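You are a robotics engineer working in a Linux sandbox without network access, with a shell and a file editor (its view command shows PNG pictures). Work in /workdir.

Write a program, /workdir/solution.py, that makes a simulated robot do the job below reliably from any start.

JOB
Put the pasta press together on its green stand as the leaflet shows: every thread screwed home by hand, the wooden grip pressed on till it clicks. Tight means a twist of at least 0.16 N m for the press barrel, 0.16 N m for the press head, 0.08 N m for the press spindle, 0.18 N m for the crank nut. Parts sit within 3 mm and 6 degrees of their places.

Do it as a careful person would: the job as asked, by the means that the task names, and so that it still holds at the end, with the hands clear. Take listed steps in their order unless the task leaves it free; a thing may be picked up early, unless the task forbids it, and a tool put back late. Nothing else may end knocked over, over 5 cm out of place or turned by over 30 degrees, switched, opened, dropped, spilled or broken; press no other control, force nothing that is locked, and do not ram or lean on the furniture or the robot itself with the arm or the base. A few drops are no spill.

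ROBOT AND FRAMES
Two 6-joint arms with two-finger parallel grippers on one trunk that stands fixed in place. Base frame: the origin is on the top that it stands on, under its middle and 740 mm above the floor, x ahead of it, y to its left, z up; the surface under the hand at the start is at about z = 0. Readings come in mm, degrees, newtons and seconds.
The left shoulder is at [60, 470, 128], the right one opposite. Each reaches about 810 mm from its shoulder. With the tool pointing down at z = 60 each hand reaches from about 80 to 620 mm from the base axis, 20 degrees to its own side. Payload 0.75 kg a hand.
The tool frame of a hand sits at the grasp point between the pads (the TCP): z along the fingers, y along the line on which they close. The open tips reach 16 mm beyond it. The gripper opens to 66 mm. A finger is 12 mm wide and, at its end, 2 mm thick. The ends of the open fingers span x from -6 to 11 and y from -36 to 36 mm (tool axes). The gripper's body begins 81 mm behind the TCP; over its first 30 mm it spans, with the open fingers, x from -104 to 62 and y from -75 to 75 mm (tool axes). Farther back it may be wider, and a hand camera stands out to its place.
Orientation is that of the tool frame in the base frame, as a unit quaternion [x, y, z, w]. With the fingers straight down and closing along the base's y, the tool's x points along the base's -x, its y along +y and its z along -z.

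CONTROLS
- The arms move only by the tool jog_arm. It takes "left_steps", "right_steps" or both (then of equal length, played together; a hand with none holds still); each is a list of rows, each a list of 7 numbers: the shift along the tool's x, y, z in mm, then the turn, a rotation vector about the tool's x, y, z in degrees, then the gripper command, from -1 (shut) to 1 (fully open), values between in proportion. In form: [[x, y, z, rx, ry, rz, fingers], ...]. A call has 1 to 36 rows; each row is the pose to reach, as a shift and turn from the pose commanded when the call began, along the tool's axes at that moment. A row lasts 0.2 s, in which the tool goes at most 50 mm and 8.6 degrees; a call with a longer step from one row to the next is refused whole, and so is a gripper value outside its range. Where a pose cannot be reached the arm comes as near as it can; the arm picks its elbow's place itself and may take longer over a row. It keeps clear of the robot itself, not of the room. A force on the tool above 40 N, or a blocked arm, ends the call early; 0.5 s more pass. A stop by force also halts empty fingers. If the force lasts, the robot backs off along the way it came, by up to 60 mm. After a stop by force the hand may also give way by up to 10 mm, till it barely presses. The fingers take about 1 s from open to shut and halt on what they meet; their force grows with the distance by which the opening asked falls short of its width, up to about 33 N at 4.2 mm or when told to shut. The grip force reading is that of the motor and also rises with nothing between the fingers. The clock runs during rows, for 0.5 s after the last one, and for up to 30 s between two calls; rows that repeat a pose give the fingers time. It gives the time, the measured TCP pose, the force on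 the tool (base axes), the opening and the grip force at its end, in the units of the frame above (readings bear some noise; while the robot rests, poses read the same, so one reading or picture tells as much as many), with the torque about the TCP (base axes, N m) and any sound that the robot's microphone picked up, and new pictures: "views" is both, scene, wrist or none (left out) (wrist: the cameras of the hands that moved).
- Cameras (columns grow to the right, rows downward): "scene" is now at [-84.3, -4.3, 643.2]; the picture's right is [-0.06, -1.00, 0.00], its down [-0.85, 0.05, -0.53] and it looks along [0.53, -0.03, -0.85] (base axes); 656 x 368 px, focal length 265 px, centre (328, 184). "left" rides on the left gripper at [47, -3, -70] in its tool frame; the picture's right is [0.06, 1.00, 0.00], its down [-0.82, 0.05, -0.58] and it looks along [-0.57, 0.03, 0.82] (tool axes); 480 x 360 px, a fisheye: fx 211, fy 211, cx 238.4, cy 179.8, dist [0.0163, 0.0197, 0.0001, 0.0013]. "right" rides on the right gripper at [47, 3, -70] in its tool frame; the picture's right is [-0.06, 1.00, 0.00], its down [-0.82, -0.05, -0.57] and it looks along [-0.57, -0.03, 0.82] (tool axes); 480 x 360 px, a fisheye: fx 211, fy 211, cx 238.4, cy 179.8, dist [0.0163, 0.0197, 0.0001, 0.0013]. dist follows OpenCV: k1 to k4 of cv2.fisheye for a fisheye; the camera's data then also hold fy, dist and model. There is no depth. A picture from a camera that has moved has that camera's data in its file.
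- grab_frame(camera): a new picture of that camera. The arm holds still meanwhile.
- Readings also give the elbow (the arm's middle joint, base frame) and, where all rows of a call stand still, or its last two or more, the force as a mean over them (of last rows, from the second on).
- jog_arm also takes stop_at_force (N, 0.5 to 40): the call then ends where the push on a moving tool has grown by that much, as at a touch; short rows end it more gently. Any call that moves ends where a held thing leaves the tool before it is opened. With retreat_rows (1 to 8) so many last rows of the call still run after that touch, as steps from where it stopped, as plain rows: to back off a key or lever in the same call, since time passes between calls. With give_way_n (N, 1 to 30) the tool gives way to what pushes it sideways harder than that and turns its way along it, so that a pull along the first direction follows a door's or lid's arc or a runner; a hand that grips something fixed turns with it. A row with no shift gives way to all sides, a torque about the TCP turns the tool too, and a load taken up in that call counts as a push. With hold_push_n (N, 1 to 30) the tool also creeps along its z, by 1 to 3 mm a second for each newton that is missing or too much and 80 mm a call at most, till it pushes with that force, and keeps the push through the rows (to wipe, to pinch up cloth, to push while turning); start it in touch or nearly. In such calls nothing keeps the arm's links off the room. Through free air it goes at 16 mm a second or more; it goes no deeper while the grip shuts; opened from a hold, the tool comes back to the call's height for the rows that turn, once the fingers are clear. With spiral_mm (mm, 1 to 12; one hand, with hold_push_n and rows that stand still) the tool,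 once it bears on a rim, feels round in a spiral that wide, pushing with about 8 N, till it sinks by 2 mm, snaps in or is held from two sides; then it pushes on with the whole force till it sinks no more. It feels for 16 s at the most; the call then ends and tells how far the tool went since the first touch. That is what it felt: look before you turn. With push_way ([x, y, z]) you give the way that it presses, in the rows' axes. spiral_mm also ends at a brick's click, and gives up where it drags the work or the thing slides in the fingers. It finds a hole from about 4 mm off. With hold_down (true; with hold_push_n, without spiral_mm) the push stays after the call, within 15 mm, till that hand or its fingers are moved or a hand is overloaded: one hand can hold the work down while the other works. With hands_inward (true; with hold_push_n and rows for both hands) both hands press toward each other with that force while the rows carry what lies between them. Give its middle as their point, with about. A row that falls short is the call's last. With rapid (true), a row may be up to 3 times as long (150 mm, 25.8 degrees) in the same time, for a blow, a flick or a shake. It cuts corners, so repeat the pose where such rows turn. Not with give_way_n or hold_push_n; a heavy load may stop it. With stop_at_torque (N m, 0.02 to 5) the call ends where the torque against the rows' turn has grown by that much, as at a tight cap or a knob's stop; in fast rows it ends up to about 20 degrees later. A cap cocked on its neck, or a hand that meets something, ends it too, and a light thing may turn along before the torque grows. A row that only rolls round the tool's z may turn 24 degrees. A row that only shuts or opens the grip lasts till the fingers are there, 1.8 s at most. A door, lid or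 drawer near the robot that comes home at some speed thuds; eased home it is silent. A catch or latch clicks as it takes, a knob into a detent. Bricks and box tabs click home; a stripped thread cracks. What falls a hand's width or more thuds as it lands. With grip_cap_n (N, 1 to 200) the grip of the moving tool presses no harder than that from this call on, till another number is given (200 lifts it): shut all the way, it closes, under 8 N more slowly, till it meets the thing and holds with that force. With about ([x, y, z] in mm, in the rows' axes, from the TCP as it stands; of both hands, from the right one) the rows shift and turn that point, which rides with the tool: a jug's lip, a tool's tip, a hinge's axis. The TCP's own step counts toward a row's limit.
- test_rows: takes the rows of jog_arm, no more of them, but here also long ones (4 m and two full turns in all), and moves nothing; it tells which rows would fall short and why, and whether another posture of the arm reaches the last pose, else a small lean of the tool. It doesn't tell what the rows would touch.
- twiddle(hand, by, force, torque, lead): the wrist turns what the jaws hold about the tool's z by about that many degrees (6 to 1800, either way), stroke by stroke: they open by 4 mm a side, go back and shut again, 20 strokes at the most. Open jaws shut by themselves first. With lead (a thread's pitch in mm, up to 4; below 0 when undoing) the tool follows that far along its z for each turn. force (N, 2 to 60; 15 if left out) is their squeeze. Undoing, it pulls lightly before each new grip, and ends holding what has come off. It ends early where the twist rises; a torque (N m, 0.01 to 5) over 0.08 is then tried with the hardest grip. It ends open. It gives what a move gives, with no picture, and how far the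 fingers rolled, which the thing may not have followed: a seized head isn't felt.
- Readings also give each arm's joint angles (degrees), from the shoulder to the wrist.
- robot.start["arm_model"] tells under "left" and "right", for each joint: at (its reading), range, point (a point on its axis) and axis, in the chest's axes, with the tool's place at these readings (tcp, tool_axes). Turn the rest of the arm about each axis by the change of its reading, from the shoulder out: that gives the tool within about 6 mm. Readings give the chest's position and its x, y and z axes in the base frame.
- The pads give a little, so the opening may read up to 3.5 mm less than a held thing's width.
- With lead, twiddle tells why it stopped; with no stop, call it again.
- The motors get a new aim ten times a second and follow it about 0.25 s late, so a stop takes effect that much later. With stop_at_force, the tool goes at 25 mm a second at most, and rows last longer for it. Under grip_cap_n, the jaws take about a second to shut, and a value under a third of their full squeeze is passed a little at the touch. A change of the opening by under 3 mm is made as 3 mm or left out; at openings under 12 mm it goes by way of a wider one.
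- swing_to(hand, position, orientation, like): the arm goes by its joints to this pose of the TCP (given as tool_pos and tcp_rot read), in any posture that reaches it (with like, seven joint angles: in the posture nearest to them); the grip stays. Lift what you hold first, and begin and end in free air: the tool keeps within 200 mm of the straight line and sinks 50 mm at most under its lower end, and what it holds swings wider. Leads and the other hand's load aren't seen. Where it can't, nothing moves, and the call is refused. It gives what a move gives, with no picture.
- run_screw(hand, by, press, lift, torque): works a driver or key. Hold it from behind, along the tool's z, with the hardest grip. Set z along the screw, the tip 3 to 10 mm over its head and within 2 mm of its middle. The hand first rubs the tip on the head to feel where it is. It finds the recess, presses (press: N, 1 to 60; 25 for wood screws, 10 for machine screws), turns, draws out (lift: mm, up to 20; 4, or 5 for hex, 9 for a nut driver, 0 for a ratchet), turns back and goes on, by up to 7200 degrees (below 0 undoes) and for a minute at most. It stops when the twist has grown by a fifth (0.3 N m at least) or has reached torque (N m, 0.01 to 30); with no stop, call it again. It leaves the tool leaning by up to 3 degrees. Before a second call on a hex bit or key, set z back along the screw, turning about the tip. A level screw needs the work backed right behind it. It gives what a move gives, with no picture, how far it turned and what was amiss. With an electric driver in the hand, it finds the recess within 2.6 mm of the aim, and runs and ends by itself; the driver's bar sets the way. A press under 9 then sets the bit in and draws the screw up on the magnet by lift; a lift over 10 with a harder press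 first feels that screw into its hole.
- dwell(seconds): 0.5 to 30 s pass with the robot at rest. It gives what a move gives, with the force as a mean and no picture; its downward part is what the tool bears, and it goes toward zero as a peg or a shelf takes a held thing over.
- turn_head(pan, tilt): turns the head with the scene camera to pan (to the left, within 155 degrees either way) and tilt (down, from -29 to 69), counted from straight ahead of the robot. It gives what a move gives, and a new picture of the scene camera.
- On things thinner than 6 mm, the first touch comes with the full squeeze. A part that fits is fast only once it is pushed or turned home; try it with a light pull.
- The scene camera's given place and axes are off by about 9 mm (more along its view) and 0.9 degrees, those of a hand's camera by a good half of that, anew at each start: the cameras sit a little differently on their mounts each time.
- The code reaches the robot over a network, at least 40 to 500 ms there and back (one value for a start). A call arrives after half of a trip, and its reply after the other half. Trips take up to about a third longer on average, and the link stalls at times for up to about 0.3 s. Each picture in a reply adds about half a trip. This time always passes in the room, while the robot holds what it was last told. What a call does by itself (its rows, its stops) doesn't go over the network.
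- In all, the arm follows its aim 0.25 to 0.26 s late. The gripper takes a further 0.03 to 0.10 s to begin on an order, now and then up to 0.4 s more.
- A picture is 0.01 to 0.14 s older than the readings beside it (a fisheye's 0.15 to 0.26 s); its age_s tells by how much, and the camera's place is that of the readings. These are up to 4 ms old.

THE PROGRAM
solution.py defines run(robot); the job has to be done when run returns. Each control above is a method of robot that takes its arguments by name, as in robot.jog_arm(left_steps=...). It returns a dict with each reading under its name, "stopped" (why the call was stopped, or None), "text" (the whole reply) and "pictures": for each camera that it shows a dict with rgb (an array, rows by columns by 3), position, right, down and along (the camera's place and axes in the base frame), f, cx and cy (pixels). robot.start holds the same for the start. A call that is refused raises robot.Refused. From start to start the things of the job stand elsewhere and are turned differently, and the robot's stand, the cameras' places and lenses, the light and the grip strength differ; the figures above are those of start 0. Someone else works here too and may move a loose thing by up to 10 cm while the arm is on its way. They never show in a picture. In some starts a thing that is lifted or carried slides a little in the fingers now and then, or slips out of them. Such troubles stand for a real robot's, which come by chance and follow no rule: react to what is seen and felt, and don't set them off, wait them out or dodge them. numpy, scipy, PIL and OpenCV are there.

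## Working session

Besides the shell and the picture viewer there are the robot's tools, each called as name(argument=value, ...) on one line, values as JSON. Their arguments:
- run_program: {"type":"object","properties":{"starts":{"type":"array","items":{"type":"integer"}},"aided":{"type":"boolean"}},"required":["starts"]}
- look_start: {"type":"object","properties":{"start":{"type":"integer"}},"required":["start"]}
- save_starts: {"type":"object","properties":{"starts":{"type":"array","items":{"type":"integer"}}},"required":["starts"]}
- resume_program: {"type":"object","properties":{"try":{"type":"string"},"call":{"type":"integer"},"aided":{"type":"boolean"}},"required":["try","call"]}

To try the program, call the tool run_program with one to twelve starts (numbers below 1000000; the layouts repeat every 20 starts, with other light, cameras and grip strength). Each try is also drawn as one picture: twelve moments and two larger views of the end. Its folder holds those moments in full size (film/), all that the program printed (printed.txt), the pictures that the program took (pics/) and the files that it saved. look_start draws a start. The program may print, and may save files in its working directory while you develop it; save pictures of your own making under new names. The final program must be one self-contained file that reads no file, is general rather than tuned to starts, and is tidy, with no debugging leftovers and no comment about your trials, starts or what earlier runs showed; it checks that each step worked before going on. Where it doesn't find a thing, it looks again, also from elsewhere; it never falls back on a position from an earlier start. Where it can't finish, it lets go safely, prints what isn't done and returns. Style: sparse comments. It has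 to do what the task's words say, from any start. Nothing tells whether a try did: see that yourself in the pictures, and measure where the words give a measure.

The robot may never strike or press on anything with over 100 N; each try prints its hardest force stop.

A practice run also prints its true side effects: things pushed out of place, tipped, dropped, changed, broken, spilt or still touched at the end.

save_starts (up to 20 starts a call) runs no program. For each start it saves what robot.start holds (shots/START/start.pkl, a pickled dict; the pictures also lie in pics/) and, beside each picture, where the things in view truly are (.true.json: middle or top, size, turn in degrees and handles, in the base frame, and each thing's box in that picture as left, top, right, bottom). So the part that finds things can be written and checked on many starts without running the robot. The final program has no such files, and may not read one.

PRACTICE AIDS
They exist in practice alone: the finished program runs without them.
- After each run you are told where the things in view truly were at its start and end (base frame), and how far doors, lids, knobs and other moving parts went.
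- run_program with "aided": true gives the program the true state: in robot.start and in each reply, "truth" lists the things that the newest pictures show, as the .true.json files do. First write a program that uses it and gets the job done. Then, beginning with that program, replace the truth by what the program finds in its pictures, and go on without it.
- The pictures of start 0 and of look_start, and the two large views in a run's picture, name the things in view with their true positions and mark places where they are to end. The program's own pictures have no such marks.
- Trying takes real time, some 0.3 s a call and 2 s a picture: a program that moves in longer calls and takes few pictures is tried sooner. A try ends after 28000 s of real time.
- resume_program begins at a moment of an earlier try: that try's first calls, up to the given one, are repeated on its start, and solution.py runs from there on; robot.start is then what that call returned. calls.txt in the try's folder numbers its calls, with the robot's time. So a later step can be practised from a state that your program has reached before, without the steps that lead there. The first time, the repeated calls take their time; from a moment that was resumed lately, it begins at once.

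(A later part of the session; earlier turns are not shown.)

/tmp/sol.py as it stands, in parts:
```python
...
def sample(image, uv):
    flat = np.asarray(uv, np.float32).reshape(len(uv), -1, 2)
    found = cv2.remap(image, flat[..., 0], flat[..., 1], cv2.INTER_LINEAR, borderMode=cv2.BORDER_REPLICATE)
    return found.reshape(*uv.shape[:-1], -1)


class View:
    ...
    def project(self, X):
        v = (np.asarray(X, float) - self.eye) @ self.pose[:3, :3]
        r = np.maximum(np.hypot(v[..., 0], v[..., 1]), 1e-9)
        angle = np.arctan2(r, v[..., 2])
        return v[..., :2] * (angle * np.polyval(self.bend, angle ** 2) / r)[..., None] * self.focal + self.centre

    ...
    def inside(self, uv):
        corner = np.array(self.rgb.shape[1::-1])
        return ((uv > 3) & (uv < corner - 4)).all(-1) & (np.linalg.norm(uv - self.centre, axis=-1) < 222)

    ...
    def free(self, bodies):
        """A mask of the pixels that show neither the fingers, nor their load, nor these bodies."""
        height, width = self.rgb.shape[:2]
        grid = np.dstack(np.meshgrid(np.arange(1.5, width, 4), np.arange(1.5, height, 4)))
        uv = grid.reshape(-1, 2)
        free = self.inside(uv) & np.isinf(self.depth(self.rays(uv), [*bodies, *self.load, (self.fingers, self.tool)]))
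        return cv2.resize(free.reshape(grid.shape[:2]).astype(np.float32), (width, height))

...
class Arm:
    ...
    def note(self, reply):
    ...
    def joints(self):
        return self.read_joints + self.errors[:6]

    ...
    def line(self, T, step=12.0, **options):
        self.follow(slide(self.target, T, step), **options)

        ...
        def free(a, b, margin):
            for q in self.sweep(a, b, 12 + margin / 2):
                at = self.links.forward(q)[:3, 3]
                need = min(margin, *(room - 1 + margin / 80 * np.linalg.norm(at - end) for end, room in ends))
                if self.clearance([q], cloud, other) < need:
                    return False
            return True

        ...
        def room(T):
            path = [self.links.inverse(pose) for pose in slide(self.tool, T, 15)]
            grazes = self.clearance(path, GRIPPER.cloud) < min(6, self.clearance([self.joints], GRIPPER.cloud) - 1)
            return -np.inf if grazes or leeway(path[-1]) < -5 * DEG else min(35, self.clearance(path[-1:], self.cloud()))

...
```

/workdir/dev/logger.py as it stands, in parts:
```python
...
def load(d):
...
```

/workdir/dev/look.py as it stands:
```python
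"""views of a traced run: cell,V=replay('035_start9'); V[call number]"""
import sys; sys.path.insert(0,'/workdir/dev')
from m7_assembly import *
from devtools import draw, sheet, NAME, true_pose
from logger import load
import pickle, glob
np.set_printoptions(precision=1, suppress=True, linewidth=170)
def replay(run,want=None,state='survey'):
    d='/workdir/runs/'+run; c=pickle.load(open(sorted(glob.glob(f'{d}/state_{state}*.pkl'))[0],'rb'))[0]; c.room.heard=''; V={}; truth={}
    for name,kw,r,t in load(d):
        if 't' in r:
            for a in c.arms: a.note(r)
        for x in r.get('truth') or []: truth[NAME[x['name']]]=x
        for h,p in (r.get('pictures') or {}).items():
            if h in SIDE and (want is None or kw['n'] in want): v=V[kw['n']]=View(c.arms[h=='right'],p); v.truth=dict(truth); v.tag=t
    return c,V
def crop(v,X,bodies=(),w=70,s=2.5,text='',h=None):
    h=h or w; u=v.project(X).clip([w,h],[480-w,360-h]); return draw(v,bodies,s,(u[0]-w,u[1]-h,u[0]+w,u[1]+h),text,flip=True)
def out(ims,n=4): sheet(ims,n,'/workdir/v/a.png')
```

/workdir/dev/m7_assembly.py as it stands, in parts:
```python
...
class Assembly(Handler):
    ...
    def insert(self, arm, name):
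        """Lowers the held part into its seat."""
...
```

```bash
cd /workdir; awk '$1>=160 && $1<=285' runs/045_start114/trace.txt | grep -v "  seat" | cut -c1-185
```

```text
160 407s inserted piston [ -0.7  -0.2 159.9] q [62.7  7.3 88.5 -0.9 53.5  0.4]
164 420s DONE piston true [299.0, 30.0, 136.0] y-6 t0
164 420s MOUNT head
164 420s pick head left [347.3 217.8  -0.6] tilt 0.0 q [ 45.9   9.8 121.8 -13.   36.2  40.6]
165 425s   confirm head 0.89 [0.7 0.1 0.1]
166 427s   confirm head 0.84 [-0.1  0.3  0.8]
171 436s   in hand head 0.79 n322 s0.6 pad [-0.9  0.1  9.8] lean 14 foot [ 36.8 194.9  51.6] tilt 0.5 F [ 0.3 -0.  -6.9] true [336.0, 224.0, 68.0] y-87 t0
171 436s picked head left lean 15 steep 15 open 66.0 gap 56.2 force 29.4 pad [-0.9  0.1  9.8] lean now 14
173 449s   in hand head 0.79 n320 s0.4 pad [-0.7  0.1  9.6] lean 14 foot [ -0.5   0.2 206.7] tilt 1.1 F [ 4.2 -8.4 -0.1] true [301.0, 30.0, 225.0] y-135 t1
174 449s   side 0.98 n113 s0.8 foot [  0.4   0.3 207.2] tilt 1.2 pad [-0.4  0.3  9.2] lean 14
176 451s   in hand head 0.77 n319 s0.7 pad [-0.7  0.   9.6] lean 14 foot [  0.5  -0.2 201.7] tilt 0.5 F [ 4.4 -8.2  0. ] true [302.0, 29.0, 219.0] y-135 t0
177 451s   side 0.91 n108 s0.8 foot [  1.2  -0.6 201.1] tilt 1.0 pad [-1.1  0.4 10.1] lean 15
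185 459s   lowered 8 [ 0.3  0.4 -0.3]
186 462s   in hand head 0.76 n320 s0.6 pad [-0.6  0.1  9.9] lean 15 foot [ -1.4   0.6 185.5] tilt 0.3 F [ 2.6 -5.1  2. ] true [300.0, 30.0, 203.0] y-136 t0
187 462s   side 0.83 n77 s1.3 foot [ -0.3  -0.2 187.6] tilt 1.5 pad [-1.4  0.3  7.8] lean 16
187 462s  sunk False head -63 aim z 182.7
188 470s   in hand head 0.77 n320 s1.6 pad [-0.4  0.   9.8] lean 15 foot [ -1.4   0.5 185.5] tilt 0.1 F [ 1.7 -2.7 -4.7] true [300.0, 30.0, 203.0] y-136 t0
189 470s   side 0.83 n76 s1.8 foot [ -0.1  -0.2 188.6] tilt 1.6 pad [-1.4  0.3  6.7] lean 17
189 470s  sunk False head -63 aim z 182.8
190 473s   in hand head 0.81 n318 s2.3 pad [-0.5 -0.   9.9] lean 15 foot [ -1.1   1.8 211.8] tilt 0.6 F [-3.2  6.6 -6.5] true [300.0, 31.0, 229.0] y-136 t0
191 473s   side 0.96 n108 s1.8 foot [  0.1   1.  215.2] tilt 1.3 pad [-1.5  0.3  6.5] lean 16
193 475s   in hand head 0.76 n317 s2.4 pad [-0.5  0.   9.9] lean 15 foot [ -0.7   0.5 198.3] tilt 0.4 F [ 4.1 -8.3 -0.1] true [301.0, 30.0, 215.0] y-136 t0
194 475s   side 0.89 n104 s1.7 foot [  0.4  -0.1 201.1] tilt 1.3 pad [-1.6  0.4  7.1] lean 16
202 484s   lowered 8 [ 0.3 -0.1  1.4]
203 486s   in hand head 0.77 n319 s2.1 pad [-0.6  0.1 10.1] lean 16 foot [ -1.3   0.7 185.5] tilt 0.3 F [ 3.2 -5.   3. ] true [300.0, 30.0, 203.0] y-137 t0
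204 486s   side 0.82 n77 s2.3 foot [ -0.   -0.4 189.7] tilt 1.6 pad [-1.5  0.3  5.8] lean 17
204 486s  sunk False head -63 aim z 183.2
205 494s   in hand head 0.76 n317 s4.2 pad [-0.5  0.1 10.1] lean 16 foot [ -1.6   1.  185.5] tilt 0.3 F [ 1.  -1.4 -2.2] true [300.0, 30.0, 203.0] y-137 t0
206 494s   side 0.81 n77 s2.4 foot [ -0.3  -0.1 189.9] tilt 1.5 pad [-1.5  0.4  5.6] lean 18
206 494s  sunk False head -63 aim z 182.4
207 498s   in hand head 0.79 n316 s1.3 pad [-0.6  0.1 10.1] lean 16 foot [ -2.    2.  211.7] tilt 0.9 F [-3.1  6.3 -6.3] true [299.0, 31.0, 229.0] y-137 t1
208 498s   side 0.94 n109 s2.0 foot [ -0.6   1.1 215.4] tilt 1.3 pad [-1.7  0.6  6.4] lean 17
210 501s   in hand head 0.75 n317 s2.6 pad [-0.5  0.1 10.1] lean 16 foot [ -1.5   0.9 199.4] tilt 0.9 F [ 3.9 -8.8 -1.1] true [300.0, 30.0, 216.0] y-137 t1
211 501s   side 0.89 n104 s2.0 foot [ -0.2  -0.  202.8] tilt 1.4 pad [-1.7  0.6  6.6] lean 17
221 512s   lowered 9 [0.1 0.1 0.5]
222 514s   in hand head 0.78 n317 s2.9 pad [ 0.7 -0.2 10.2] lean 17 foot [ -1.2   0.6 185.7] tilt 0.2 F [ 2.5 -4.5  4.5] true [300.0, 30.0, 203.0] y-137 t0
223 514s   side 0.81 n78 s2.5 foot [ -0.2  -0.3 190.3] tilt 2.1 pad [-0.3  0.2  5.7] lean 19
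223 514s  sunk False head -62 aim z 182.0
224 522s   in hand head 0.77 n317 s1.3 pad [ 0.7 -0.2 10.3] lean 18 foot [ -1.2   0.6 185.7] tilt 0.3 F [ 0.6 -0.5 -3.9] true [300.0, 30.0, 203.0] y-138 t0
225 522s   side 0.81 n77 s2.4 foot [ -0.1  -0.4 190.2] tilt 1.8 pad [-0.4  0.2  5.8] lean 19
225 522s  sunk False head -63 aim z 180.9
226 526s   in hand head 0.78 n319 s3.0 pad [ 0.7 -0.2 10.1] lean 19 foot [ -2.5   1.9 212.8] tilt 2.0 F [-3.4  6.1 -6. ] true [299.0, 31.0, 229.0] y-138 t0
227 526s   side 0.93 n108 s3.0 foot [ -1.    0.6 218.4] tilt 1.1 pad [-0.6  0.3  4.4] lean 18
229 528s   in hand head 0.77 n317 s1.1 pad [ 0.7 -0.2 10.3] lean 17 foot [ -2.7   0.1 195.7] tilt 0.2 F [ 4.5 -7.8 -1.1] true [299.0, 30.0, 213.0] y-138 t0
230 528s   side 0.86 n101 s3.2 foot [ -1.5  -0.7 201.7] tilt 0.9 pad [-0.4  0.4  4.2] lean 18
243 543s   lowered 12 [-0.1  0.8 -1.8]
244 545s   in hand head 0.80 n310 s3.7 pad [-0.4  0.1 10.6] lean 19 foot [ -1.2   0.4 185.2] tilt 0.0 F [-0.2 -0.2 16.2] true [300.0, 30.0, 202.0] y-137 t0
245 545s   side 0.82 n79 s2.8 foot [ -0.   -0.5 190.5] tilt 1.5 pad [-1.4  0.5  5.2] lean 20
245 545s  sunk False head -62 aim z 171.1
246 554s   in hand head 0.78 n316 s1.1 pad [-0.4  0.1 10.4] lean 19 foot [ -1.2   0.5 185.3] tilt 0.4 F [-1.   1.2 16.1] true [300.0, 30.0, 202.0] y-138 t0
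247 554s   side 0.82 n80 s2.8 foot [ -0.   -0.5 190.5] tilt 1.5 pad [-1.4  0.5  5.1] lean 20
247 554s  sunk False head -63 aim z 170.2
248 558s   in hand head 0.79 n286 s6.6 pad [-5.9  1.5 17.9] lean 19 foot [ -1.5   0.8 185.9] tilt 2.7 F [ -0.2   0.7 -16.6] true [300.0, 30.0, 203.0] y-138 t0
249 558s   side 0.73 n89 s2.6 foot [ -0.2  -0.2 190.9] tilt 1.8 pad [-6.5  1.8 13. ] lean 18
254 564s   settle 4 [-0.3 -0.6  0.5] 2.0 3.5
255 564s   in hand head 0.74 n273 s3.4 pad [-7.4  2.  21.9] lean 16 foot [  0.3  -0.9 192.1] tilt 1.7 F [-2.2  5.4 -5.6] true [301.0, 29.0, 208.0] y-137 t2
256 564s   side 0.84 n118 s3.0 foot [  1.4  -1.9 197.2] tilt 0.5 pad [-9.1  2.6 16.6] lean 18
262 572s TROUBLE in play : the head has slid far in the fingers
265 577s TROUBLE in play : the head slipped out of the fingers
268 584s MOUNT head
270 594s   sight head 0.90 n173 [ -1.   -0.6 184. ] tilt 0.3 true [300.0, 30.0, 202.0] y-143 t0
270 594s strokes head left [  20.    -2.3 -122.3]
276 609s   stroke -123 pad [296.5  26.6 195.6] Tz 0.08 F [-5.1  6.4 -0.8] gap 55.9 
280 622s   stroke -123 pad [295.6  25.7 194.8] Tz 0.09 F [-4.   5.2  0.5] gap 55.9 
284 634s   stroke -123 pad [296.1  26.2 194.7] Tz 0.09 F [-3.8  4.2 -0.5] gap 55.9 
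```

```bash
cd /workdir; awk '$1>=172 && $1<=230' runs/045_start114/trace.txt | grep "  seat" | awk '{printf "%s:%s | ", $1, substr($0,index($0,"["))}'; echo; awk '$1>=150 && $1<=170' runs/045_start115/trace.txt | grep -v "  seat" | cut -c1-185; python3 - <<'E'
import sys; sys.path.insert(0,'/workdir/dev')
from logger import load
for name,kw,r,t in load('/workdir/runs/045_start115'):
    if 160<=kw['n']<=168: print(kw['n'],name,[k for k in kw if 'steps' in k],'L',r.get('left_tool_pos'),r.get('left_elbow'),'R',r.get('right_tool_pos'),r.get('right_elbow'),r.get('right_joint angles'))
E
```

```text
173:[-1.2  0.   0.4] | 174:[-0.2  0.6 -0.3] | 176:[-0.8  0.   0.6] | 177:[-0.1  0.5  0.4] | 186:[-0.8  0.2  0.6] | 187:[0.7 1.  0.2] | 188:[-0.9 -0.   0.6] | 189:[0.9 1.  0.1] | 190:[-0.9 -0.   0.5] | 191:[1.1 1.1 0.4] | 193:[-0.7 -0.3  0.7] | 194:[1.1 1.  0.4] | 203:[-0.9  0.3  0.6] | 204:[1.4 0.9 0. ] | 205:[-0.9  0.2  0.7] | 206:[1.6 0.8 0. ] | 207:[-1.1 -0.2  0.5] | 208:[1.5 0.7 1.2] | 210:[-0.9 -0.3  0.6] | 211:[1.6 0.7 1.3] | 222:[-0.7  0.1  0.8] | 223:[1.8 0.8 0.3] | 224:[-0.7  0.1  0.7] | 225:[1.8 0.8 0.4] | 226:[-0.9 -0.3  0.5] | 227:[ 1.9  0.8 -0.4] | 229:[-1.  -0.3  0.6] | 230:[ 2.   0.8 -0.5] | 
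156 364s   lowered 8 [ 0.6 -0.5  0.4]
157 366s   in hand piston 0.90 n138 s1.5 pad [-0.6 -0.6 44.1] lean 14 foot [  0.1  -0.1 181.2] tilt 1.3 F [ 3.  -3.9  1.2] true [300.0, 130.0, 212.0] y-14 t0
158 366s   side 0.92 n57 s1.2 foot [  0.   -0.5 181.9] tilt 0.1 pad [ 0.6  0.1 43.4] lean 16
158 366s  sunk True head -54 aim z 180.4
159 369s inserted piston [ -0.1  -0.5 159. ] q [54.2  0.8 93.3  0.2 70.2  0.2]
161 372s DONE piston true [300.0, 130.0, 136.0] y-16 t0
161 372s MOUNT head
161 372s pick head left [154.4  82.8  -0.7] tilt 0.0 q [ 78.3  12.1 118.3  -8.   35.6  24.2]
162 379s   text the right upper arm leant on something, up to 39 N stopped in row 32 (right hand): the arm was blocked; the commanded pose is now the measured one
162 379s TROUBLE in travel : the right arm was stopped on its way
163 380s   text the right upper arm leant on something, up to 16 N
164 381s   text the right upper arm leant on something, up to 7 N
165 382s   text the right upper arm leant on something, up to 15 N
166 383s   text the right upper arm leant on something, up to 24 N
166 383s MOUNT head
166 383s pick head left [154.4  82.8  -0.7] tilt 0.0 q [ 78.3  12.1 118.3  -8.   35.6  24.2]
167 385s   text the right upper arm leant on something, up to 14 N
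168 390s   confirm head 0.9 [-0.5  0.4 -0.5]
169 392s   confirm head 0.83 [-0.1  0.2  0.5]
160 jog_arm ['left_steps'] L [300.6, 134.1, 211.5] [96.9, 419.3, 427.1] R [232.9, 92.8, 236.9] [68.9, -309.1, 388.0] [86.8, 20.6, 0.0, 84.1, -73.4, 47.4, 89.3]
161 jog_arm ['left_steps'] L [295.7, 141.4, 242.7] [91.8, 426.0, 429.2] R [233.0, 92.7, 236.6] [68.9, -309.1, 388.0] [86.8, 20.6, 0.0, 84.1, -73.5, 47.4, 89.3]
162 jog_arm ['right_steps'] L [295.6, 141.0, 245.2] [91.0, 426.9, 429.1] R [346.6, -344.4, 320.9] [6.0, -509.9, 426.0] [36.8, -23.9, 0.0, 101.6, -21.4, 78.1, 37.0]
163 jog_arm ['left_steps'] L [295.6, 141.1, 245.2] [91.0, 426.9, 429.1] R [346.9, -339.6, 320.5] [7.9, -510.0, 427.3] [37.7, -23.6, 0.0, 101.6, -21.7, 77.9, 37.6]
164 jog_arm ['left_steps'] L [295.2, 141.8, 244.8] [91.0, 426.9, 429.1] R [346.9, -339.5, 320.6] [7.9, -510.0, 427.3] [37.7, -23.6, 0.0, 101.6, -21.7, 77.9, 37.6]
165 jog_arm ['right_steps'] L [295.4, 142.3, 244.9] [91.0, 426.9, 429.1] R [346.5, -339.8, 320.6] [7.9, -510.0, 427.3] [37.7, -23.6, 0.0, 101.6, -21.7, 78.1, 37.6]
166 jog_arm ['right_steps'] L [295.3, 142.2, 245.1] [91.0, 426.9, 429.1] R [347.6, -337.9, 324.7] [9.1, -509.9, 427.0] [38.1, -23.5, 0.0, 100.9, -22.1, 78.0, 38.4]
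167 jog_arm ['right_steps'] L [295.3, 142.2, 245.5] [91.0, 426.9, 429.1] R [282.0, -428.7, 257.2] [-50.8, -492.9, 412.1] [11.6, -33.0, 0.0, 115.3, -1.2, 85.6, 0.0]
168 jog_arm ['left_steps'] L [146.5, 102.1, 74.2] [75.1, 394.0, 424.1] R [281.3, -428.7, 256.1] [-50.8, -492.9, 412.1] [11.5, -33.0, 0.0, 115.4, -1.1, 85.7, 0.0]
```

```bash
cd /workdir; python3 - <<'E'
from PIL import Image
ims=[Image.open(f'runs/045_start114/m_{n:03d}.png') for n in (177,187,191,204)]
W=Image.new('RGB',(ims[0].width*2,ims[0].height*2))
for i,m in enumerate(ims): W.paste(m,(i%2*m.width,i//2*m.height))
W.save('v/a.png')
E
```

```text
(no output)
```

View /workdir/v/a.png

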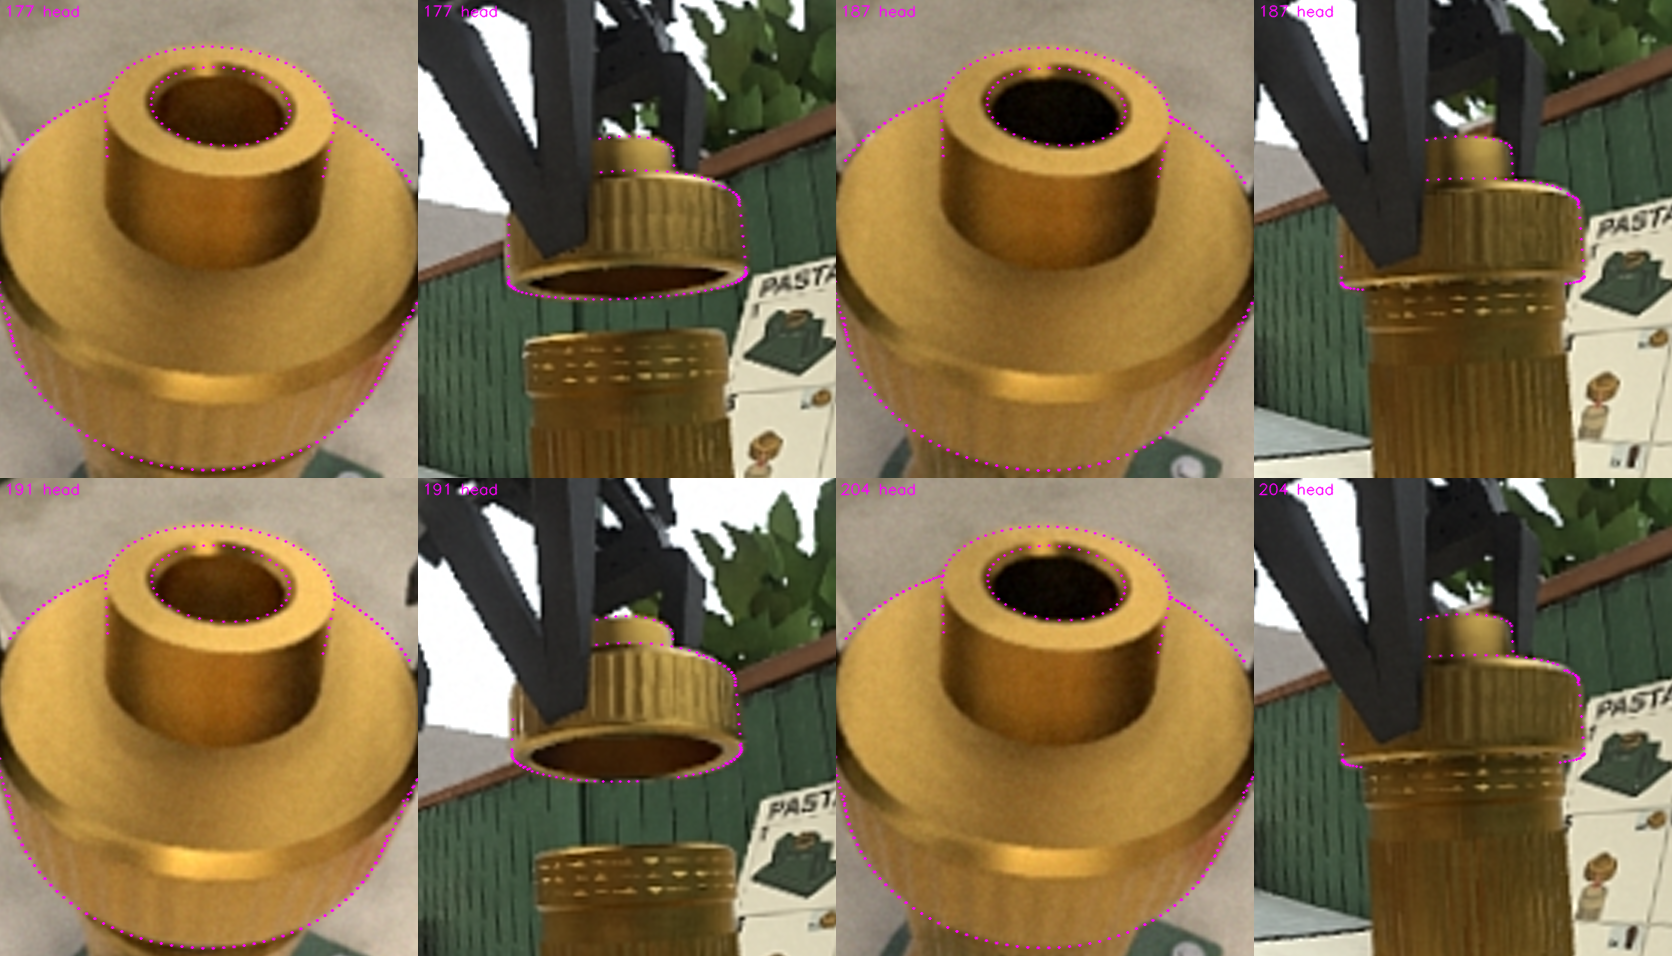

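```bash
cd /workdir/dev; cat > t25.py <<'E'
from look import *
ims=[]
for run in sys.argv[1:]:
    c,V=replay(run,range(0,24)); xs,ys=np.arange(850,-300,-2.5),np.arange(900,-900,-2.5)
    G=np.dstack([*np.meshgrid(xs,ys,indexing='ij'),np.zeros((len(xs),len(ys)))])
    acc,w=0,1e-9
    for v in list(V.values())[:6]:
        uv=v.project(G); ok=sample(v.free([]),uv)[...,0]*v.inside(uv); k=(ok*(1/np.linalg.norm(G-v.eye,axis=2)*300)**6)[...,None]
        acc=acc+k*sample(v.rgb,uv); w=w+k
    im=(acc/w).astype(np.uint8).copy(); s=c.room.poses['stand'][:2,3]
    for y in (-650,-700,650,700): u=int((900-(s[1]+y))/2.5); cv2.line(im,(u,0),(u,460),(255,0,255),1)
    u=int((850-(s[0]+380))/2.5); cv2.line(im,(0,u),(720,u),(255,0,255),1)
    cv2.putText(im,f'{run} {s}',(5,20),0,.6,(255,255,0),1); ims.append(im)
cv2.imwrite('/workdir/v/a.png',np.vstack([np.hstack(ims[:2]),np.hstack(ims[2:])])[...,::-1])
E
python3 t25.py 045_start115 038_start101 043_start107 045_start114; python3 - <<'E'
import sys; sys.path.insert(0,'/workdir/dev')
from logger import load
for name,kw,r,t in load('/workdir/runs/045_start114'):
    if kw['n']==187: print(name,list(r),{k:v for k,v in r['pictures']['right'].items() if k!='rgb'})
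    if 173<=kw['n']<=230 and 'right_tool_pos' in r and kw['n']%6==0: print(kw['n'],r['right_tool_pos'],end=' ')
E
```

```text
180 [254.1, -38.0, 213.8] 186 [253.9, -37.8, 212.9] grab_frame ['stopped', 'text', 'taken', 'truth', 'pictures'] {'position': array([194.4, -88.9, 180.3]), 'right': array([-0.7045,  0.6927,  0.1543]), 'down': array([-0.1871, -0.3912,  0.9011]), 'along': array([0.6846, 0.606 , 0.4052]), 'f': 211.0, 'cx': 238.4, 'cy': 179.8, 'fy': 211.0, 'dist': array([0.0163, 0.0197, 0.0001, 0.0013]), 'model': 'fisheye', 'age_s': 0.23}
192 [253.7, -37.9, 211.5] 198 [253.7, -37.8, 211.3] 216 [253.0, -37.5, 210.5] 222 [253.0, -37.5, 210.4] 228 [252.9, -37.4, 210.3] 
```

View /workdir/v/a.png

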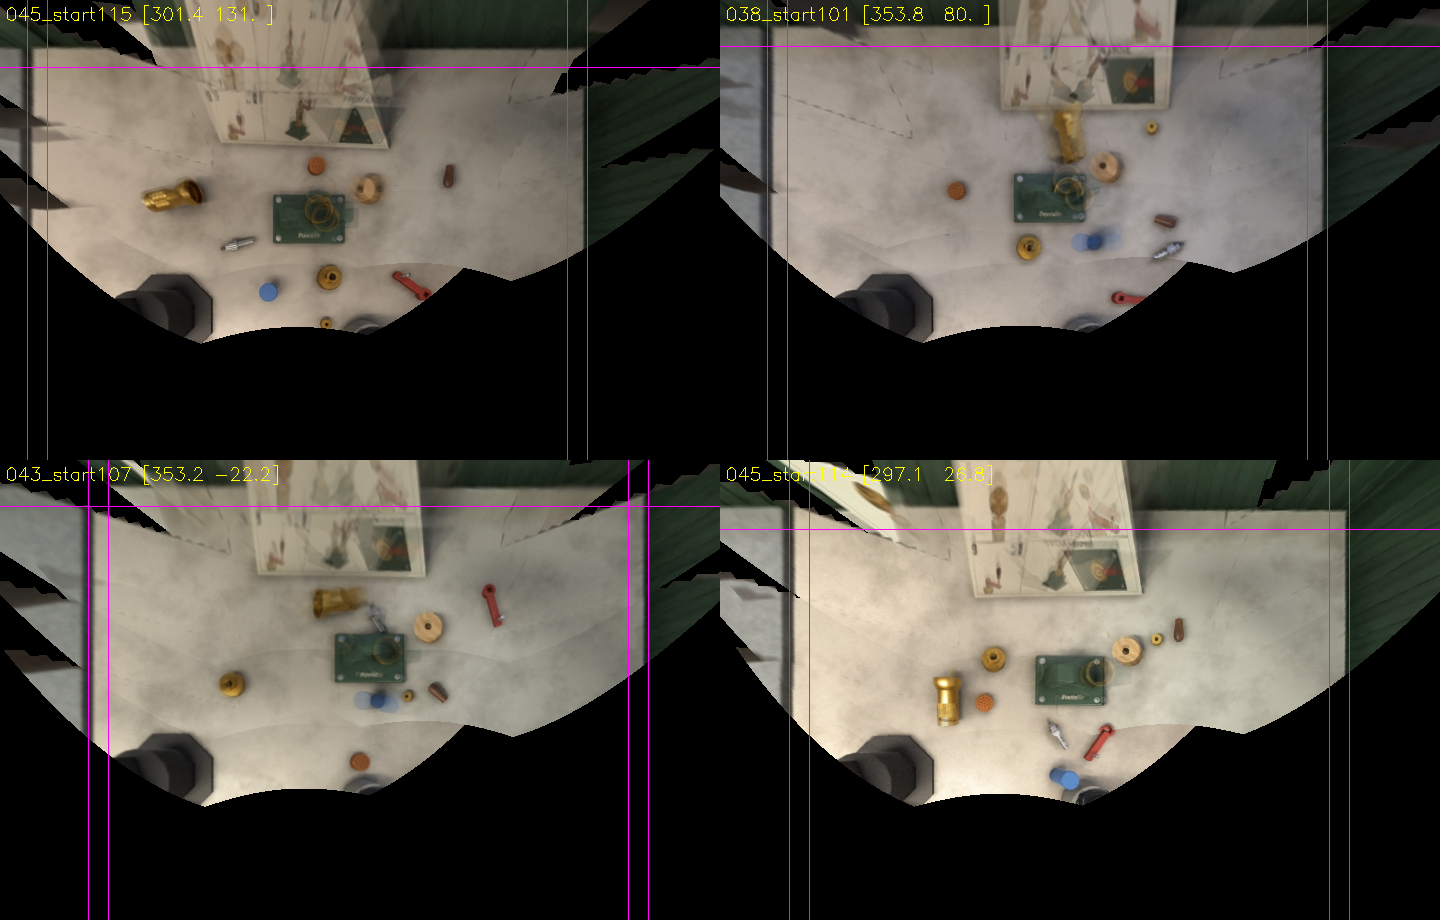

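```bash
cd /workdir; awk '/MOUNT piston/,/DONE piston/' runs/045_start118/trace.txt | grep -v "  seat\|confirm" | cut -c1-175 | sed 's/in hand/ih/; s/  */ /g'
```

```text
121 333s MOUNT piston
121 333s pick piston left [144.7 232.5 -0.2] tilt 0.0 q [ 90.4 -8.5 139.9 -31.8 53.3 110.7]
128 352s ih piston 0.95 n201 s1.0 pad [ 2.1 -0.1 45.1] lean 24 foot [-221.3 252.3 51.8] tilt 1.2 F [ 0.5 -1.1 -3.5] true [130.0, 232.0, 83.0] y-161 t1
128 352s picked piston left lean 25 steep 25 open 54.8 gap 36.6 force 33.0 pad [ 2.1 -0.1 45.1] lean now 24
130 363s ih piston 0.93 n192 s1.5 pad [ 0.9 -0.4 45.4] lean 26 foot [ 0.1 -0.1 210.9] tilt 2.0 F [-4.2 6.8 -4.8] true [352.0, -21.0, 242.0] y139 t1
131 363s side 0.87 n87 s0.8 foot [ 0.5 -0.6 211.3] tilt 1.5 pad [ 0.3 -0.1 44.9] lean 25
134 366s ih piston 0.94 n191 s0.7 pad [ 1. -0.3 45.3] lean 26 foot [ -1. 1.8 197.9] tilt 1.2 F [ 3. -4.5 0.6] true [349.0, -20.0, 229.0] y139 t1
135 366s side 0.91 n92 s0.9 foot [ -1. 0.8 198.5] tilt 0.8 pad [ 1. -0. 44.7] lean 25
142 375s lowered 7 [-0.8 0.9 0.6]
143 378s ih piston 0.90 n117 s1.1 pad [ 0.9 -0.4 45.3] lean 27 foot [ -0.4 0.7 185.8] tilt 1.1 F [ 2.7 -5.5 4.5] true [350.0, -20.0, 217.0] y139 t1
144 378s side 0.91 n58 s0.8 foot [ 0.1 -0.4 185.8] tilt 0.1 pad [ 0.6 -0.1 45.2] lean 26
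144 378s sunk False head -60 aim z 178.5
145 386s ih piston 0.91 n114 s0.9 pad [ 0.5 -0.5 45.3] lean 27 foot [ -2.1 1.8 184.6] tilt 1.2 F [-1.4 3.1 -3.2] true [349.0, -19.0, 216.0] y139 t2
146 386s side 0.92 n57 s1.0 foot [ -1.1 0.1 184.8] tilt 1.3 pad [ 0.8 -0.3 45. ] lean 24
146 386s sunk False head -60 aim z 177.7
147 390s ih piston 0.93 n186 s0.9 pad [ 0.5 -0.6 45.4] lean 25 foot [ -0.5 -0.8 211. ] tilt 0.8 F [-4. 6.5 -4.3] true [350.0, -20.0, 242.0] y138 t2
148 390s side 0.88 n88 s1.0 foot [ -0.4 -1. 211.2] tilt 1.1 pad [ 0.2 -0.2 45.2] lean 25
152 394s ih piston 0.93 n186 s0.7 pad [ 0.2 -0.6 45.5] lean 25 foot [ 0.3 0.5 198.5] tilt 1.0 F [ 5. -8.7 2. ] true [351.0, -19.0, 230.0] y139 t1
153 394s side 0.89 n91 s0.9 foot [ 0.9 0.9 198.1] tilt 0.4 pad [ 0.9 -0.3 45.9] lean 25
159 402s lowered 6 [0.6 0.2 1. ]
160 404s ih piston 0.90 n117 s1.0 pad [ 0.5 -0.5 45.3] lean 27 foot [ -2. -0.1 186.3] tilt 1.8 F [ 4.5 -6.7 3.9] true [349.0, -21.0, 217.0] y139 t1
161 404s side 0.86 n59 s1.2 foot [ -0.8 -1.4 186.2] tilt 0.9 pad [ 0.8 -0.2 45.4] lean 24
161 404s sunk False head -60 aim z 181.2
162 413s ih piston 0.89 n115 s0.8 pad [ 0.6 -0.6 45.3] lean 25 foot [ -1.4 -0.1 185.5] tilt 0.4 F [ 2.5 -4.4 0.9] true [349.0, -20.0, 217.0] y138 t3
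163 413s side 0.87 n59 s1.2 foot [ -0.6 -1.5 186. ] tilt 2.4 pad [ 0.4 -0.2 44.8] lean 23
163 413s sunk False head -60 aim z 180.9
164 416s ih piston 0.93 n188 s1.1 pad [ 0.4 -0.6 45.5] lean 23 foot [ -0.8 -2.2 212.3] tilt 1.2 F [-3.4 5.8 -4.2] true [349.0, -21.0, 244.0] y138 t3
165 416s side 0.91 n88 s1.1 foot [ -0.5 -2.4 212.7] tilt 1.8 pad [ 0.2 -0.2 45.1] lean 23
168 419s ih piston 0.93 n187 s0.9 pad [ 0.3 -0.6 45.5] lean 23 foot [ -0.8 0.5 196.7] tilt 1.4 F [ 5.4 -9.8 2.4] true [350.0, -20.0, 229.0] y138 t1
169 419s side 0.90 n91 s1.1 foot [ -0.4 0.4 197.8] tilt 0.7 pad [ 0.4 -0.2 44.4] lean 23
177 429s lowered 7 [ 0.2 -0.6 1.4]
178 432s ih piston 0.89 n115 s1.1 pad [ 0.4 -0.6 45.3] lean 25 foot [ -0.7 0. 186. ] tilt 1.3 F [ 3. -5. 3.7] true [350.0, -21.0, 217.0] y138 t2
179 432s side 0.87 n61 s1.2 foot [ 0.1 -1.5 186.5] tilt 1.1 pad [ 0.5 -0.2 44.8] lean 22
179 432s sunk False head -60 aim z 178.7
180 440s ih piston 0.90 n117 s1.1 pad [ 0.5 -0.6 45.3] lean 25 foot [ -2. 1.7 186.2] tilt 1.5 F [-0.8 1.8 -1.8] true [349.0, -19.0, 218.0] y138 t1
181 440s side 0.88 n60 s1.1 foot [ -1.2 0.3 186.9] tilt 0.8 pad [ 0.3 -0.3 44.6] lean 23
181 440s sunk False head -60 aim z 177.9
182 444s ih piston 0.93 n187 s1.1 pad [ 0.5 -0.6 45.4] lean 23 foot [ -2.1 -1.1 211.5] tilt 0.2 F [-3.8 6.8 -4.8] true [348.0, -21.0, 243.0] y137 t1
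183 444s side 0.91 n87 s1.1 foot [ -2. -1.5 212.4] tilt 0.5 pad [ 0.3 -0.2 44.5] lean 22
186 447s ih piston 0.93 n188 s1.0 pad [ 0.4 -0.5 45.4] lean 23 foot [ -0.1 1.8 201.3] tilt 1.1 F [ 1.5 -2.3 -0.9] true [351.0, -19.0, 233.0] y137 t1
187 447s side 0.87 n88 s1.1 foot [ 0. 1.6 202.4] tilt 0.8 pad [ 0.6 -0.2 44.3] lean 23
199 462s lowered 12 [0.7 0.8 2.3]
200 464s ih piston 0.89 n108 s1.2 pad [ 0.7 -0.5 45.2] lean 25 foot [ -2.6 1.8 178.3] tilt 2.6 F [ 4.5 -7.4 2.1] true [349.0, -20.0, 209.0] y138 t1
201 464s side 0.87 n52 s0.8 foot [ -1.6 0.6 178.6] tilt 1.2 pad [ 0.5 -0.3 44.9] lean 23
201 464s sunk True head -60 aim z 174.9
202 467s inserted piston [ -1.7 0.6 154.1] q [60.1 27.4 57.5 -0.5 72.9 -0.2]
204 470s DONE piston true [350.0, -20.0, 136.0] y135 t0
```

```bash
cd /workdir; for r in 117 118; do awk '/MOUNT nut/,/inserted nut/' runs/045_start$r/trace.txt | grep -v "  seat\|confirm" | cut -c1-175 | sed 's/in hand/ih/; s/  */ /g; s/pad \[[^]]*\]//'; done
```

```text
406 924s MOUNT nut
406 924s pick nut left [191.9 -11.6 -0.2] tilt 0.0 q [ 80.8 29.1 91.7 -20.8 48.2 63.3]
412 938s ih nut 1.00 n93 s1.0  lean 18 foot [-131.8 -30.5 51.4] tilt 1.2 F [ 0.2 -1.2 -3.3] true [170.0, -2.0, 58.0] y70 t1
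412 938s picked nut left lean 20 steep 20 open 42 gap 24.5 force 33.3  lean now 18
414 949s ih nut 0.99 n93 s0.2  lean 19 foot [ -0.2 -0.4 277.1] tilt 0.5 F [ 3.7 -7.3 3.2] true [301.0, 29.0, 284.0] y39 t2
415 949s side 0.92 n40 s1.4 foot [ 0.8 -1.1 277.4] tilt 1.3  lean 19
417 950s ih nut 1.00 n93 s2.3  lean 19 foot [ -0.6 0.8 268.9] tilt 0.9 F [ 3.4 -7.1 3.5] true [300.0, 30.0, 275.0] y39 t1
418 950s side 0.91 n44 s0.7 foot [ 0.7 -0.3 267.9] tilt 0.7  lean 19
424 957s lowered 6 [-0.5 -0.2 -0.5]
425 959s ih nut 1.00 n94 s1.3  lean 19 foot [ -1.1 1.9 253.7] tilt 1.3 F [ 3.6 -7.9 4.3] true [300.0, 31.0, 260.0] y39 t0
426 959s side 0.80 n47 s1.2 foot [ 0.5 0.7 251.7] tilt 1.5  lean 18
426 959s sunk False head -61 aim z 248.5
427 967s ih nut 1.00 n89 s2.4  lean 13 foot [ -1.9 2.4 254.6] tilt 6.9 F [-0.8 1.2 -1.7] true [299.0, 32.0, 261.0] y54 t7
428 967s side 0.88 n49 s1.2 foot [ -0.5 1.2 252.6] tilt 7.1  lean 13
428 967s sunk False head -61 aim z 247.6
429 970s ih nut 0.98 n89 s1.2  lean 11 foot [ -0.2 -1.3 280.2] tilt 8.5 F [-2.8 6. -4.7] true [300.0, 29.0, 287.0] y54 t7
430 970s side 0.83 n45 s0.8 foot [ 0.7 -1.3 279. ] tilt 6.8  lean 13
432 972s ih nut 0.94 n89 s1.2  lean 11 foot [ -0.2 -0.2 271.7] tilt 2.2 F [-5. 7.2 -5.3] true [300.0, 29.0, 278.0] y54 t1
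433 972s side 0.93 n44 s0.7 foot [ 0.5 -0.7 270.6] tilt 1.4  lean 12
439 978s lowered 6 [ 0.5 -0.5 0.1]
440 980s ih nut 0.99 n90 s1.2  lean 11 foot [ -1.8 1.8 253.6] tilt 2.3 F [ 4.5 -7.8 4.4] true [299.0, 31.0, 260.0] y54 t1
441 980s side 0.76 n49 s1.2 foot [ -0.3 0.6 251.5] tilt 2.3  lean 11
441 980s sunk False head -61 aim z 251.7
442 988s ih nut 1.00 n91 s1.5  lean 11 foot [ -1.5 2.7 254.6] tilt 3.1 F [ 2.4 -4.5 2.1] true [299.0, 32.0, 261.0] y54 t1
443 988s side 0.80 n52 s1.1 foot [ -0.2 1.7 252.9] tilt 3.4  lean 10
443 988s sunk False head -61 aim z 251.0
444 991s ih nut 0.91 n92 s1.5  lean 13 foot [ -0.4 1.3 279.3] tilt 0.2 F [-3.5 6.8 -5.4] true [301.0, 30.0, 284.0] y52 t1
445 991s side 0.89 n46 s1.2 foot [ 0.7 -0.1 277.1] tilt 0.1  lean 13
447 992s ih nut 0.99 n94 s1.2  lean 13 foot [ -0.6 1.2 266.4] tilt 1.0 F [ 4.9 -7.9 3.5] true [300.0, 30.0, 272.0] y52 t0
448 992s side 0.83 n51 s1.0 foot [ 0.6 0.4 264.5] tilt 1.8  lean 12
455 1000s lowered 5 [ 0.1 0.3 -0.3]
456 1002s ih nut 0.98 n92 s1.5  lean 12 foot [ -1.1 1.1 249.3] tilt 0.8 F [ 3.6 -6.2 2.5] true [300.0, 30.0, 255.0] y53 t0
457 1002s side 0.81 n50 s0.9 foot [ 0.2 -0.1 247.9] tilt 0.1  lean 13
457 1002s sunk True head -60 aim z 248.3
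457 1002s inserted nut [ -0.7 0.2 247.9] q [60.9 24.1 48.6 -0.2 94.4 0.4]
464 1172s MOUNT nut
464 1172s pick nut left [359.2 140.5 -0.1] tilt 0.0 q [ 35.8 34.4 85.3 28.1 75.4 -125.1]
473 1196s ih nut 0.99 n88 s0.9  lean 30 foot [ 34.8 171.7 50.6] tilt 0.2 F [ 1. -1.2 -3. ] true [384.0, 150.0, 57.0] y-128 t0
473 1196s picked nut left lean 30 steep 30 open 42 gap 23.1 force 32.7  lean now 30
475 1208s ih nut 0.99 n88 s0.2  lean 29 foot [ 0.8 -0.3 269.4] tilt 0.6 F [ 2.4 -4. 2.2] true [352.0, -22.0, 276.0] y-38 t1
476 1208s side 0.93 n39 s0.7 foot [ 2.1 -1.7 268.5] tilt 0.1  lean 29
479 1212s ih nut 0.99 n90 s0.7  lean 28 foot [ -1.4 0.8 269.5] tilt 0.6 F [ 5. -8.2 1.9] true [349.0, -20.0, 275.0] y-37 t1
480 1212s side 0.97 n42 s0.9 foot [ -0.5 -0.4 268. ] tilt 0.2  lean 29
486 1219s lowered 6 [-1.1 -0.7 -0.8]
487 1222s ih nut 1.00 n91 s1.3  lean 28 foot [ -0.6 1.2 253.1] tilt 1.6 F [ 4.8 -8.4 3.8] true [351.0, -19.0, 260.0] y-38 t1
488 1222s side 0.88 n42 s0.7 foot [ 0.7 0.4 252. ] tilt 1.3  lean 28
488 1222s sunk False head -60 aim z 249.3
489 1230s ih nut 1.00 n90 s1.0  lean 28 foot [ -4. 2.3 254.9] tilt 1.2 F [-0.4 -0. -1. ] true [347.0, -18.0, 262.0] y-38 t1
490 1230s side 0.90 n46 s0.9 foot [ -2.4 1.3 253.6] tilt 2.1  lean 27
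490 1230s sunk False head -60 aim z 248.1
491 1234s ih nut 1.00 n92 s1.0  lean 28 foot [ -2.2 0.6 281.9] tilt 1.5 F [-4. 6.7 -5. ] true [349.0, -20.0, 289.0] y-38 t1
492 1234s side 0.98 n38 s0.4 foot [ -1.2 -0.1 281.4] tilt 0.9  lean 28
494 1236s ih nut 0.99 n89 s0.7  lean 28 foot [ -0.2 1.1 268.1] tilt 0.4 F [ 4.5 -7.9 3.1] true [351.0, -19.0, 274.0] y-37 t2
495 1236s side 0.93 n43 s0.7 foot [ 1.1 0.1 267.2] tilt 0.9  lean 28
502 1245s lowered 7 [ 0.3 -0.7 1.4]
503 1247s ih nut 1.00 n91 s1.0  lean 28 foot [ -1.4 1.4 253.2] tilt 1.6 F [ 4.9 -9.4 4.5] true [350.0, -19.0, 260.0] y-38 t1
504 1247s side 0.87 n47 s0.9 foot [ 0.1 0.4 251.8] tilt 1.7  lean 28
504 1247s sunk False head -60 aim z 248.0
505 1255s ih nut 1.00 n93 s1.1  lean 28 foot [ -2.8 3.6 254.9] tilt 1.3 F [ 1.1 -2.2 0.8] true [348.0, -17.0, 261.0] y-38 t1
506 1255s side 0.89 n47 s0.9 foot [ -1.6 2.6 253.5] tilt 1.6  lean 27
506 1255s sunk False head -60 aim z 246.9
507 1259s ih nut 0.99 n91 s1.1  lean 28 foot [ -0.7 0.9 281.1] tilt 0.9 F [-3.9 6.5 -5. ] true [350.0, -19.0, 288.0] y-38 t1
508 1259s side 0.98 n35 s0.5 foot [ 0.5 0. 280.7] tilt 0.5  lean 28
510 1261s ih nut 0.99 n89 s0.9  lean 28 foot [ 0.2 1.7 268.7] tilt 0.5 F [ 4.8 -8.5 3.4] true [351.0, -19.0, 275.0] y-37 t2
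511 1261s side 0.97 n43 s0.7 foot [ 1.6 0.9 267.9] tilt 0.7  lean 28
519 1271s lowered 7 [-0.3 -1. -0.7]
520 1274s ih nut 0.99 n90 s1.0  lean 28 foot [ -0.5 1.1 252.5] tilt 2.0 F [ 3.8 -7.5 3.1] true [351.0, -20.0, 259.0] y-37 t0
521 1274s side 0.86 n47 s0.9 foot [ 0.8 -0. 251. ] tilt 2.3  lean 28
521 1274s sunk True head -60 aim z 246.5
521 1274s inserted nut [ 0.1 0.2 251. ] q [60. 21.9 56.6 -0.5 71.4 0.2]
```

```bash
cd /workdir/dev; cat > t26.py <<'E'
from look import *
import glob
def corner(a):
    q=a.joints; return a.links.base+rz(a.links.mirror*q[0])@ry(q[1])[:,2]*300
for d in sorted(glob.glob('/workdir/runs/038*')+glob.glob('/workdir/runs/04[35]*')):
    if not glob.glob(d+'/state_survey.pkl'): continue
    c=pickle.load(open(d+'/state_survey.pkl','rb'))[0]; c.room.heard=''; a=c.arms[1]; sy=c.room.poses['stand'][1,3]; best=(0,); hit=[]
    for name,kw,r,t in load(d):
        if 't' in r:
            a.note(r); y=corner(a)[1]-sy
            if y<best[0]: best=(round(y),kw['n'],(a.joints[:2]/DEG).round())
            if 'leant' in r['text']: hit.append(round(y))
    print(d[-12:],round(sy),best,hit[:8])
E
python3 t26.py
```

```text
038_start100 -21 (-516, 8, array([ 66., -13.])) []
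038_start101 80 (-690, 418, array([ 70., -30.])) [-684, -683, -685, -685, -683, -685, -686, -684]
038_start102 -19 (-510, 8, array([ 68., -12.])) []
038_start103 29 (-563, 8, array([ 67., -13.])) []
038_start104 132 (-668, 8, array([ 67., -13.])) []
038_start105 -25 (-577, 233, array([107., -28.])) []
043_start106 26 (-560, 8, array([ 67., -13.])) []
043_start107 -22 (-510, 8, array([ 68., -13.])) []
043_start108 -22 (-510, 8, array([ 68., -13.])) []
043_start110 76 (-608, 8, array([ 68., -13.])) []
043_start111 29 (-564, 8, array([ 69., -13.])) []
043_start112 78 (-611, 8, array([ 68., -13.])) []
045_start109 78 (-611, 8, array([ 68., -13.])) []
045_start113 -21 (-511, 8, array([ 68., -13.])) []
045_start114 27 (-560, 8, array([ 68., -13.])) []
045_start115 131 (-675, 166, array([ 38., -24.])) [-674, -675, -675, -675, -675, -634]
045_start116 -19 (-532, 590, array([ 68., -17.])) []
045_start117 29 (-572, 368, array([ 79., -14.])) []
045_start118 -18 (-544, 284, array([ 74., -18.])) []
045_start119 -23 (-509, 8, array([ 68., -13.])) []
```

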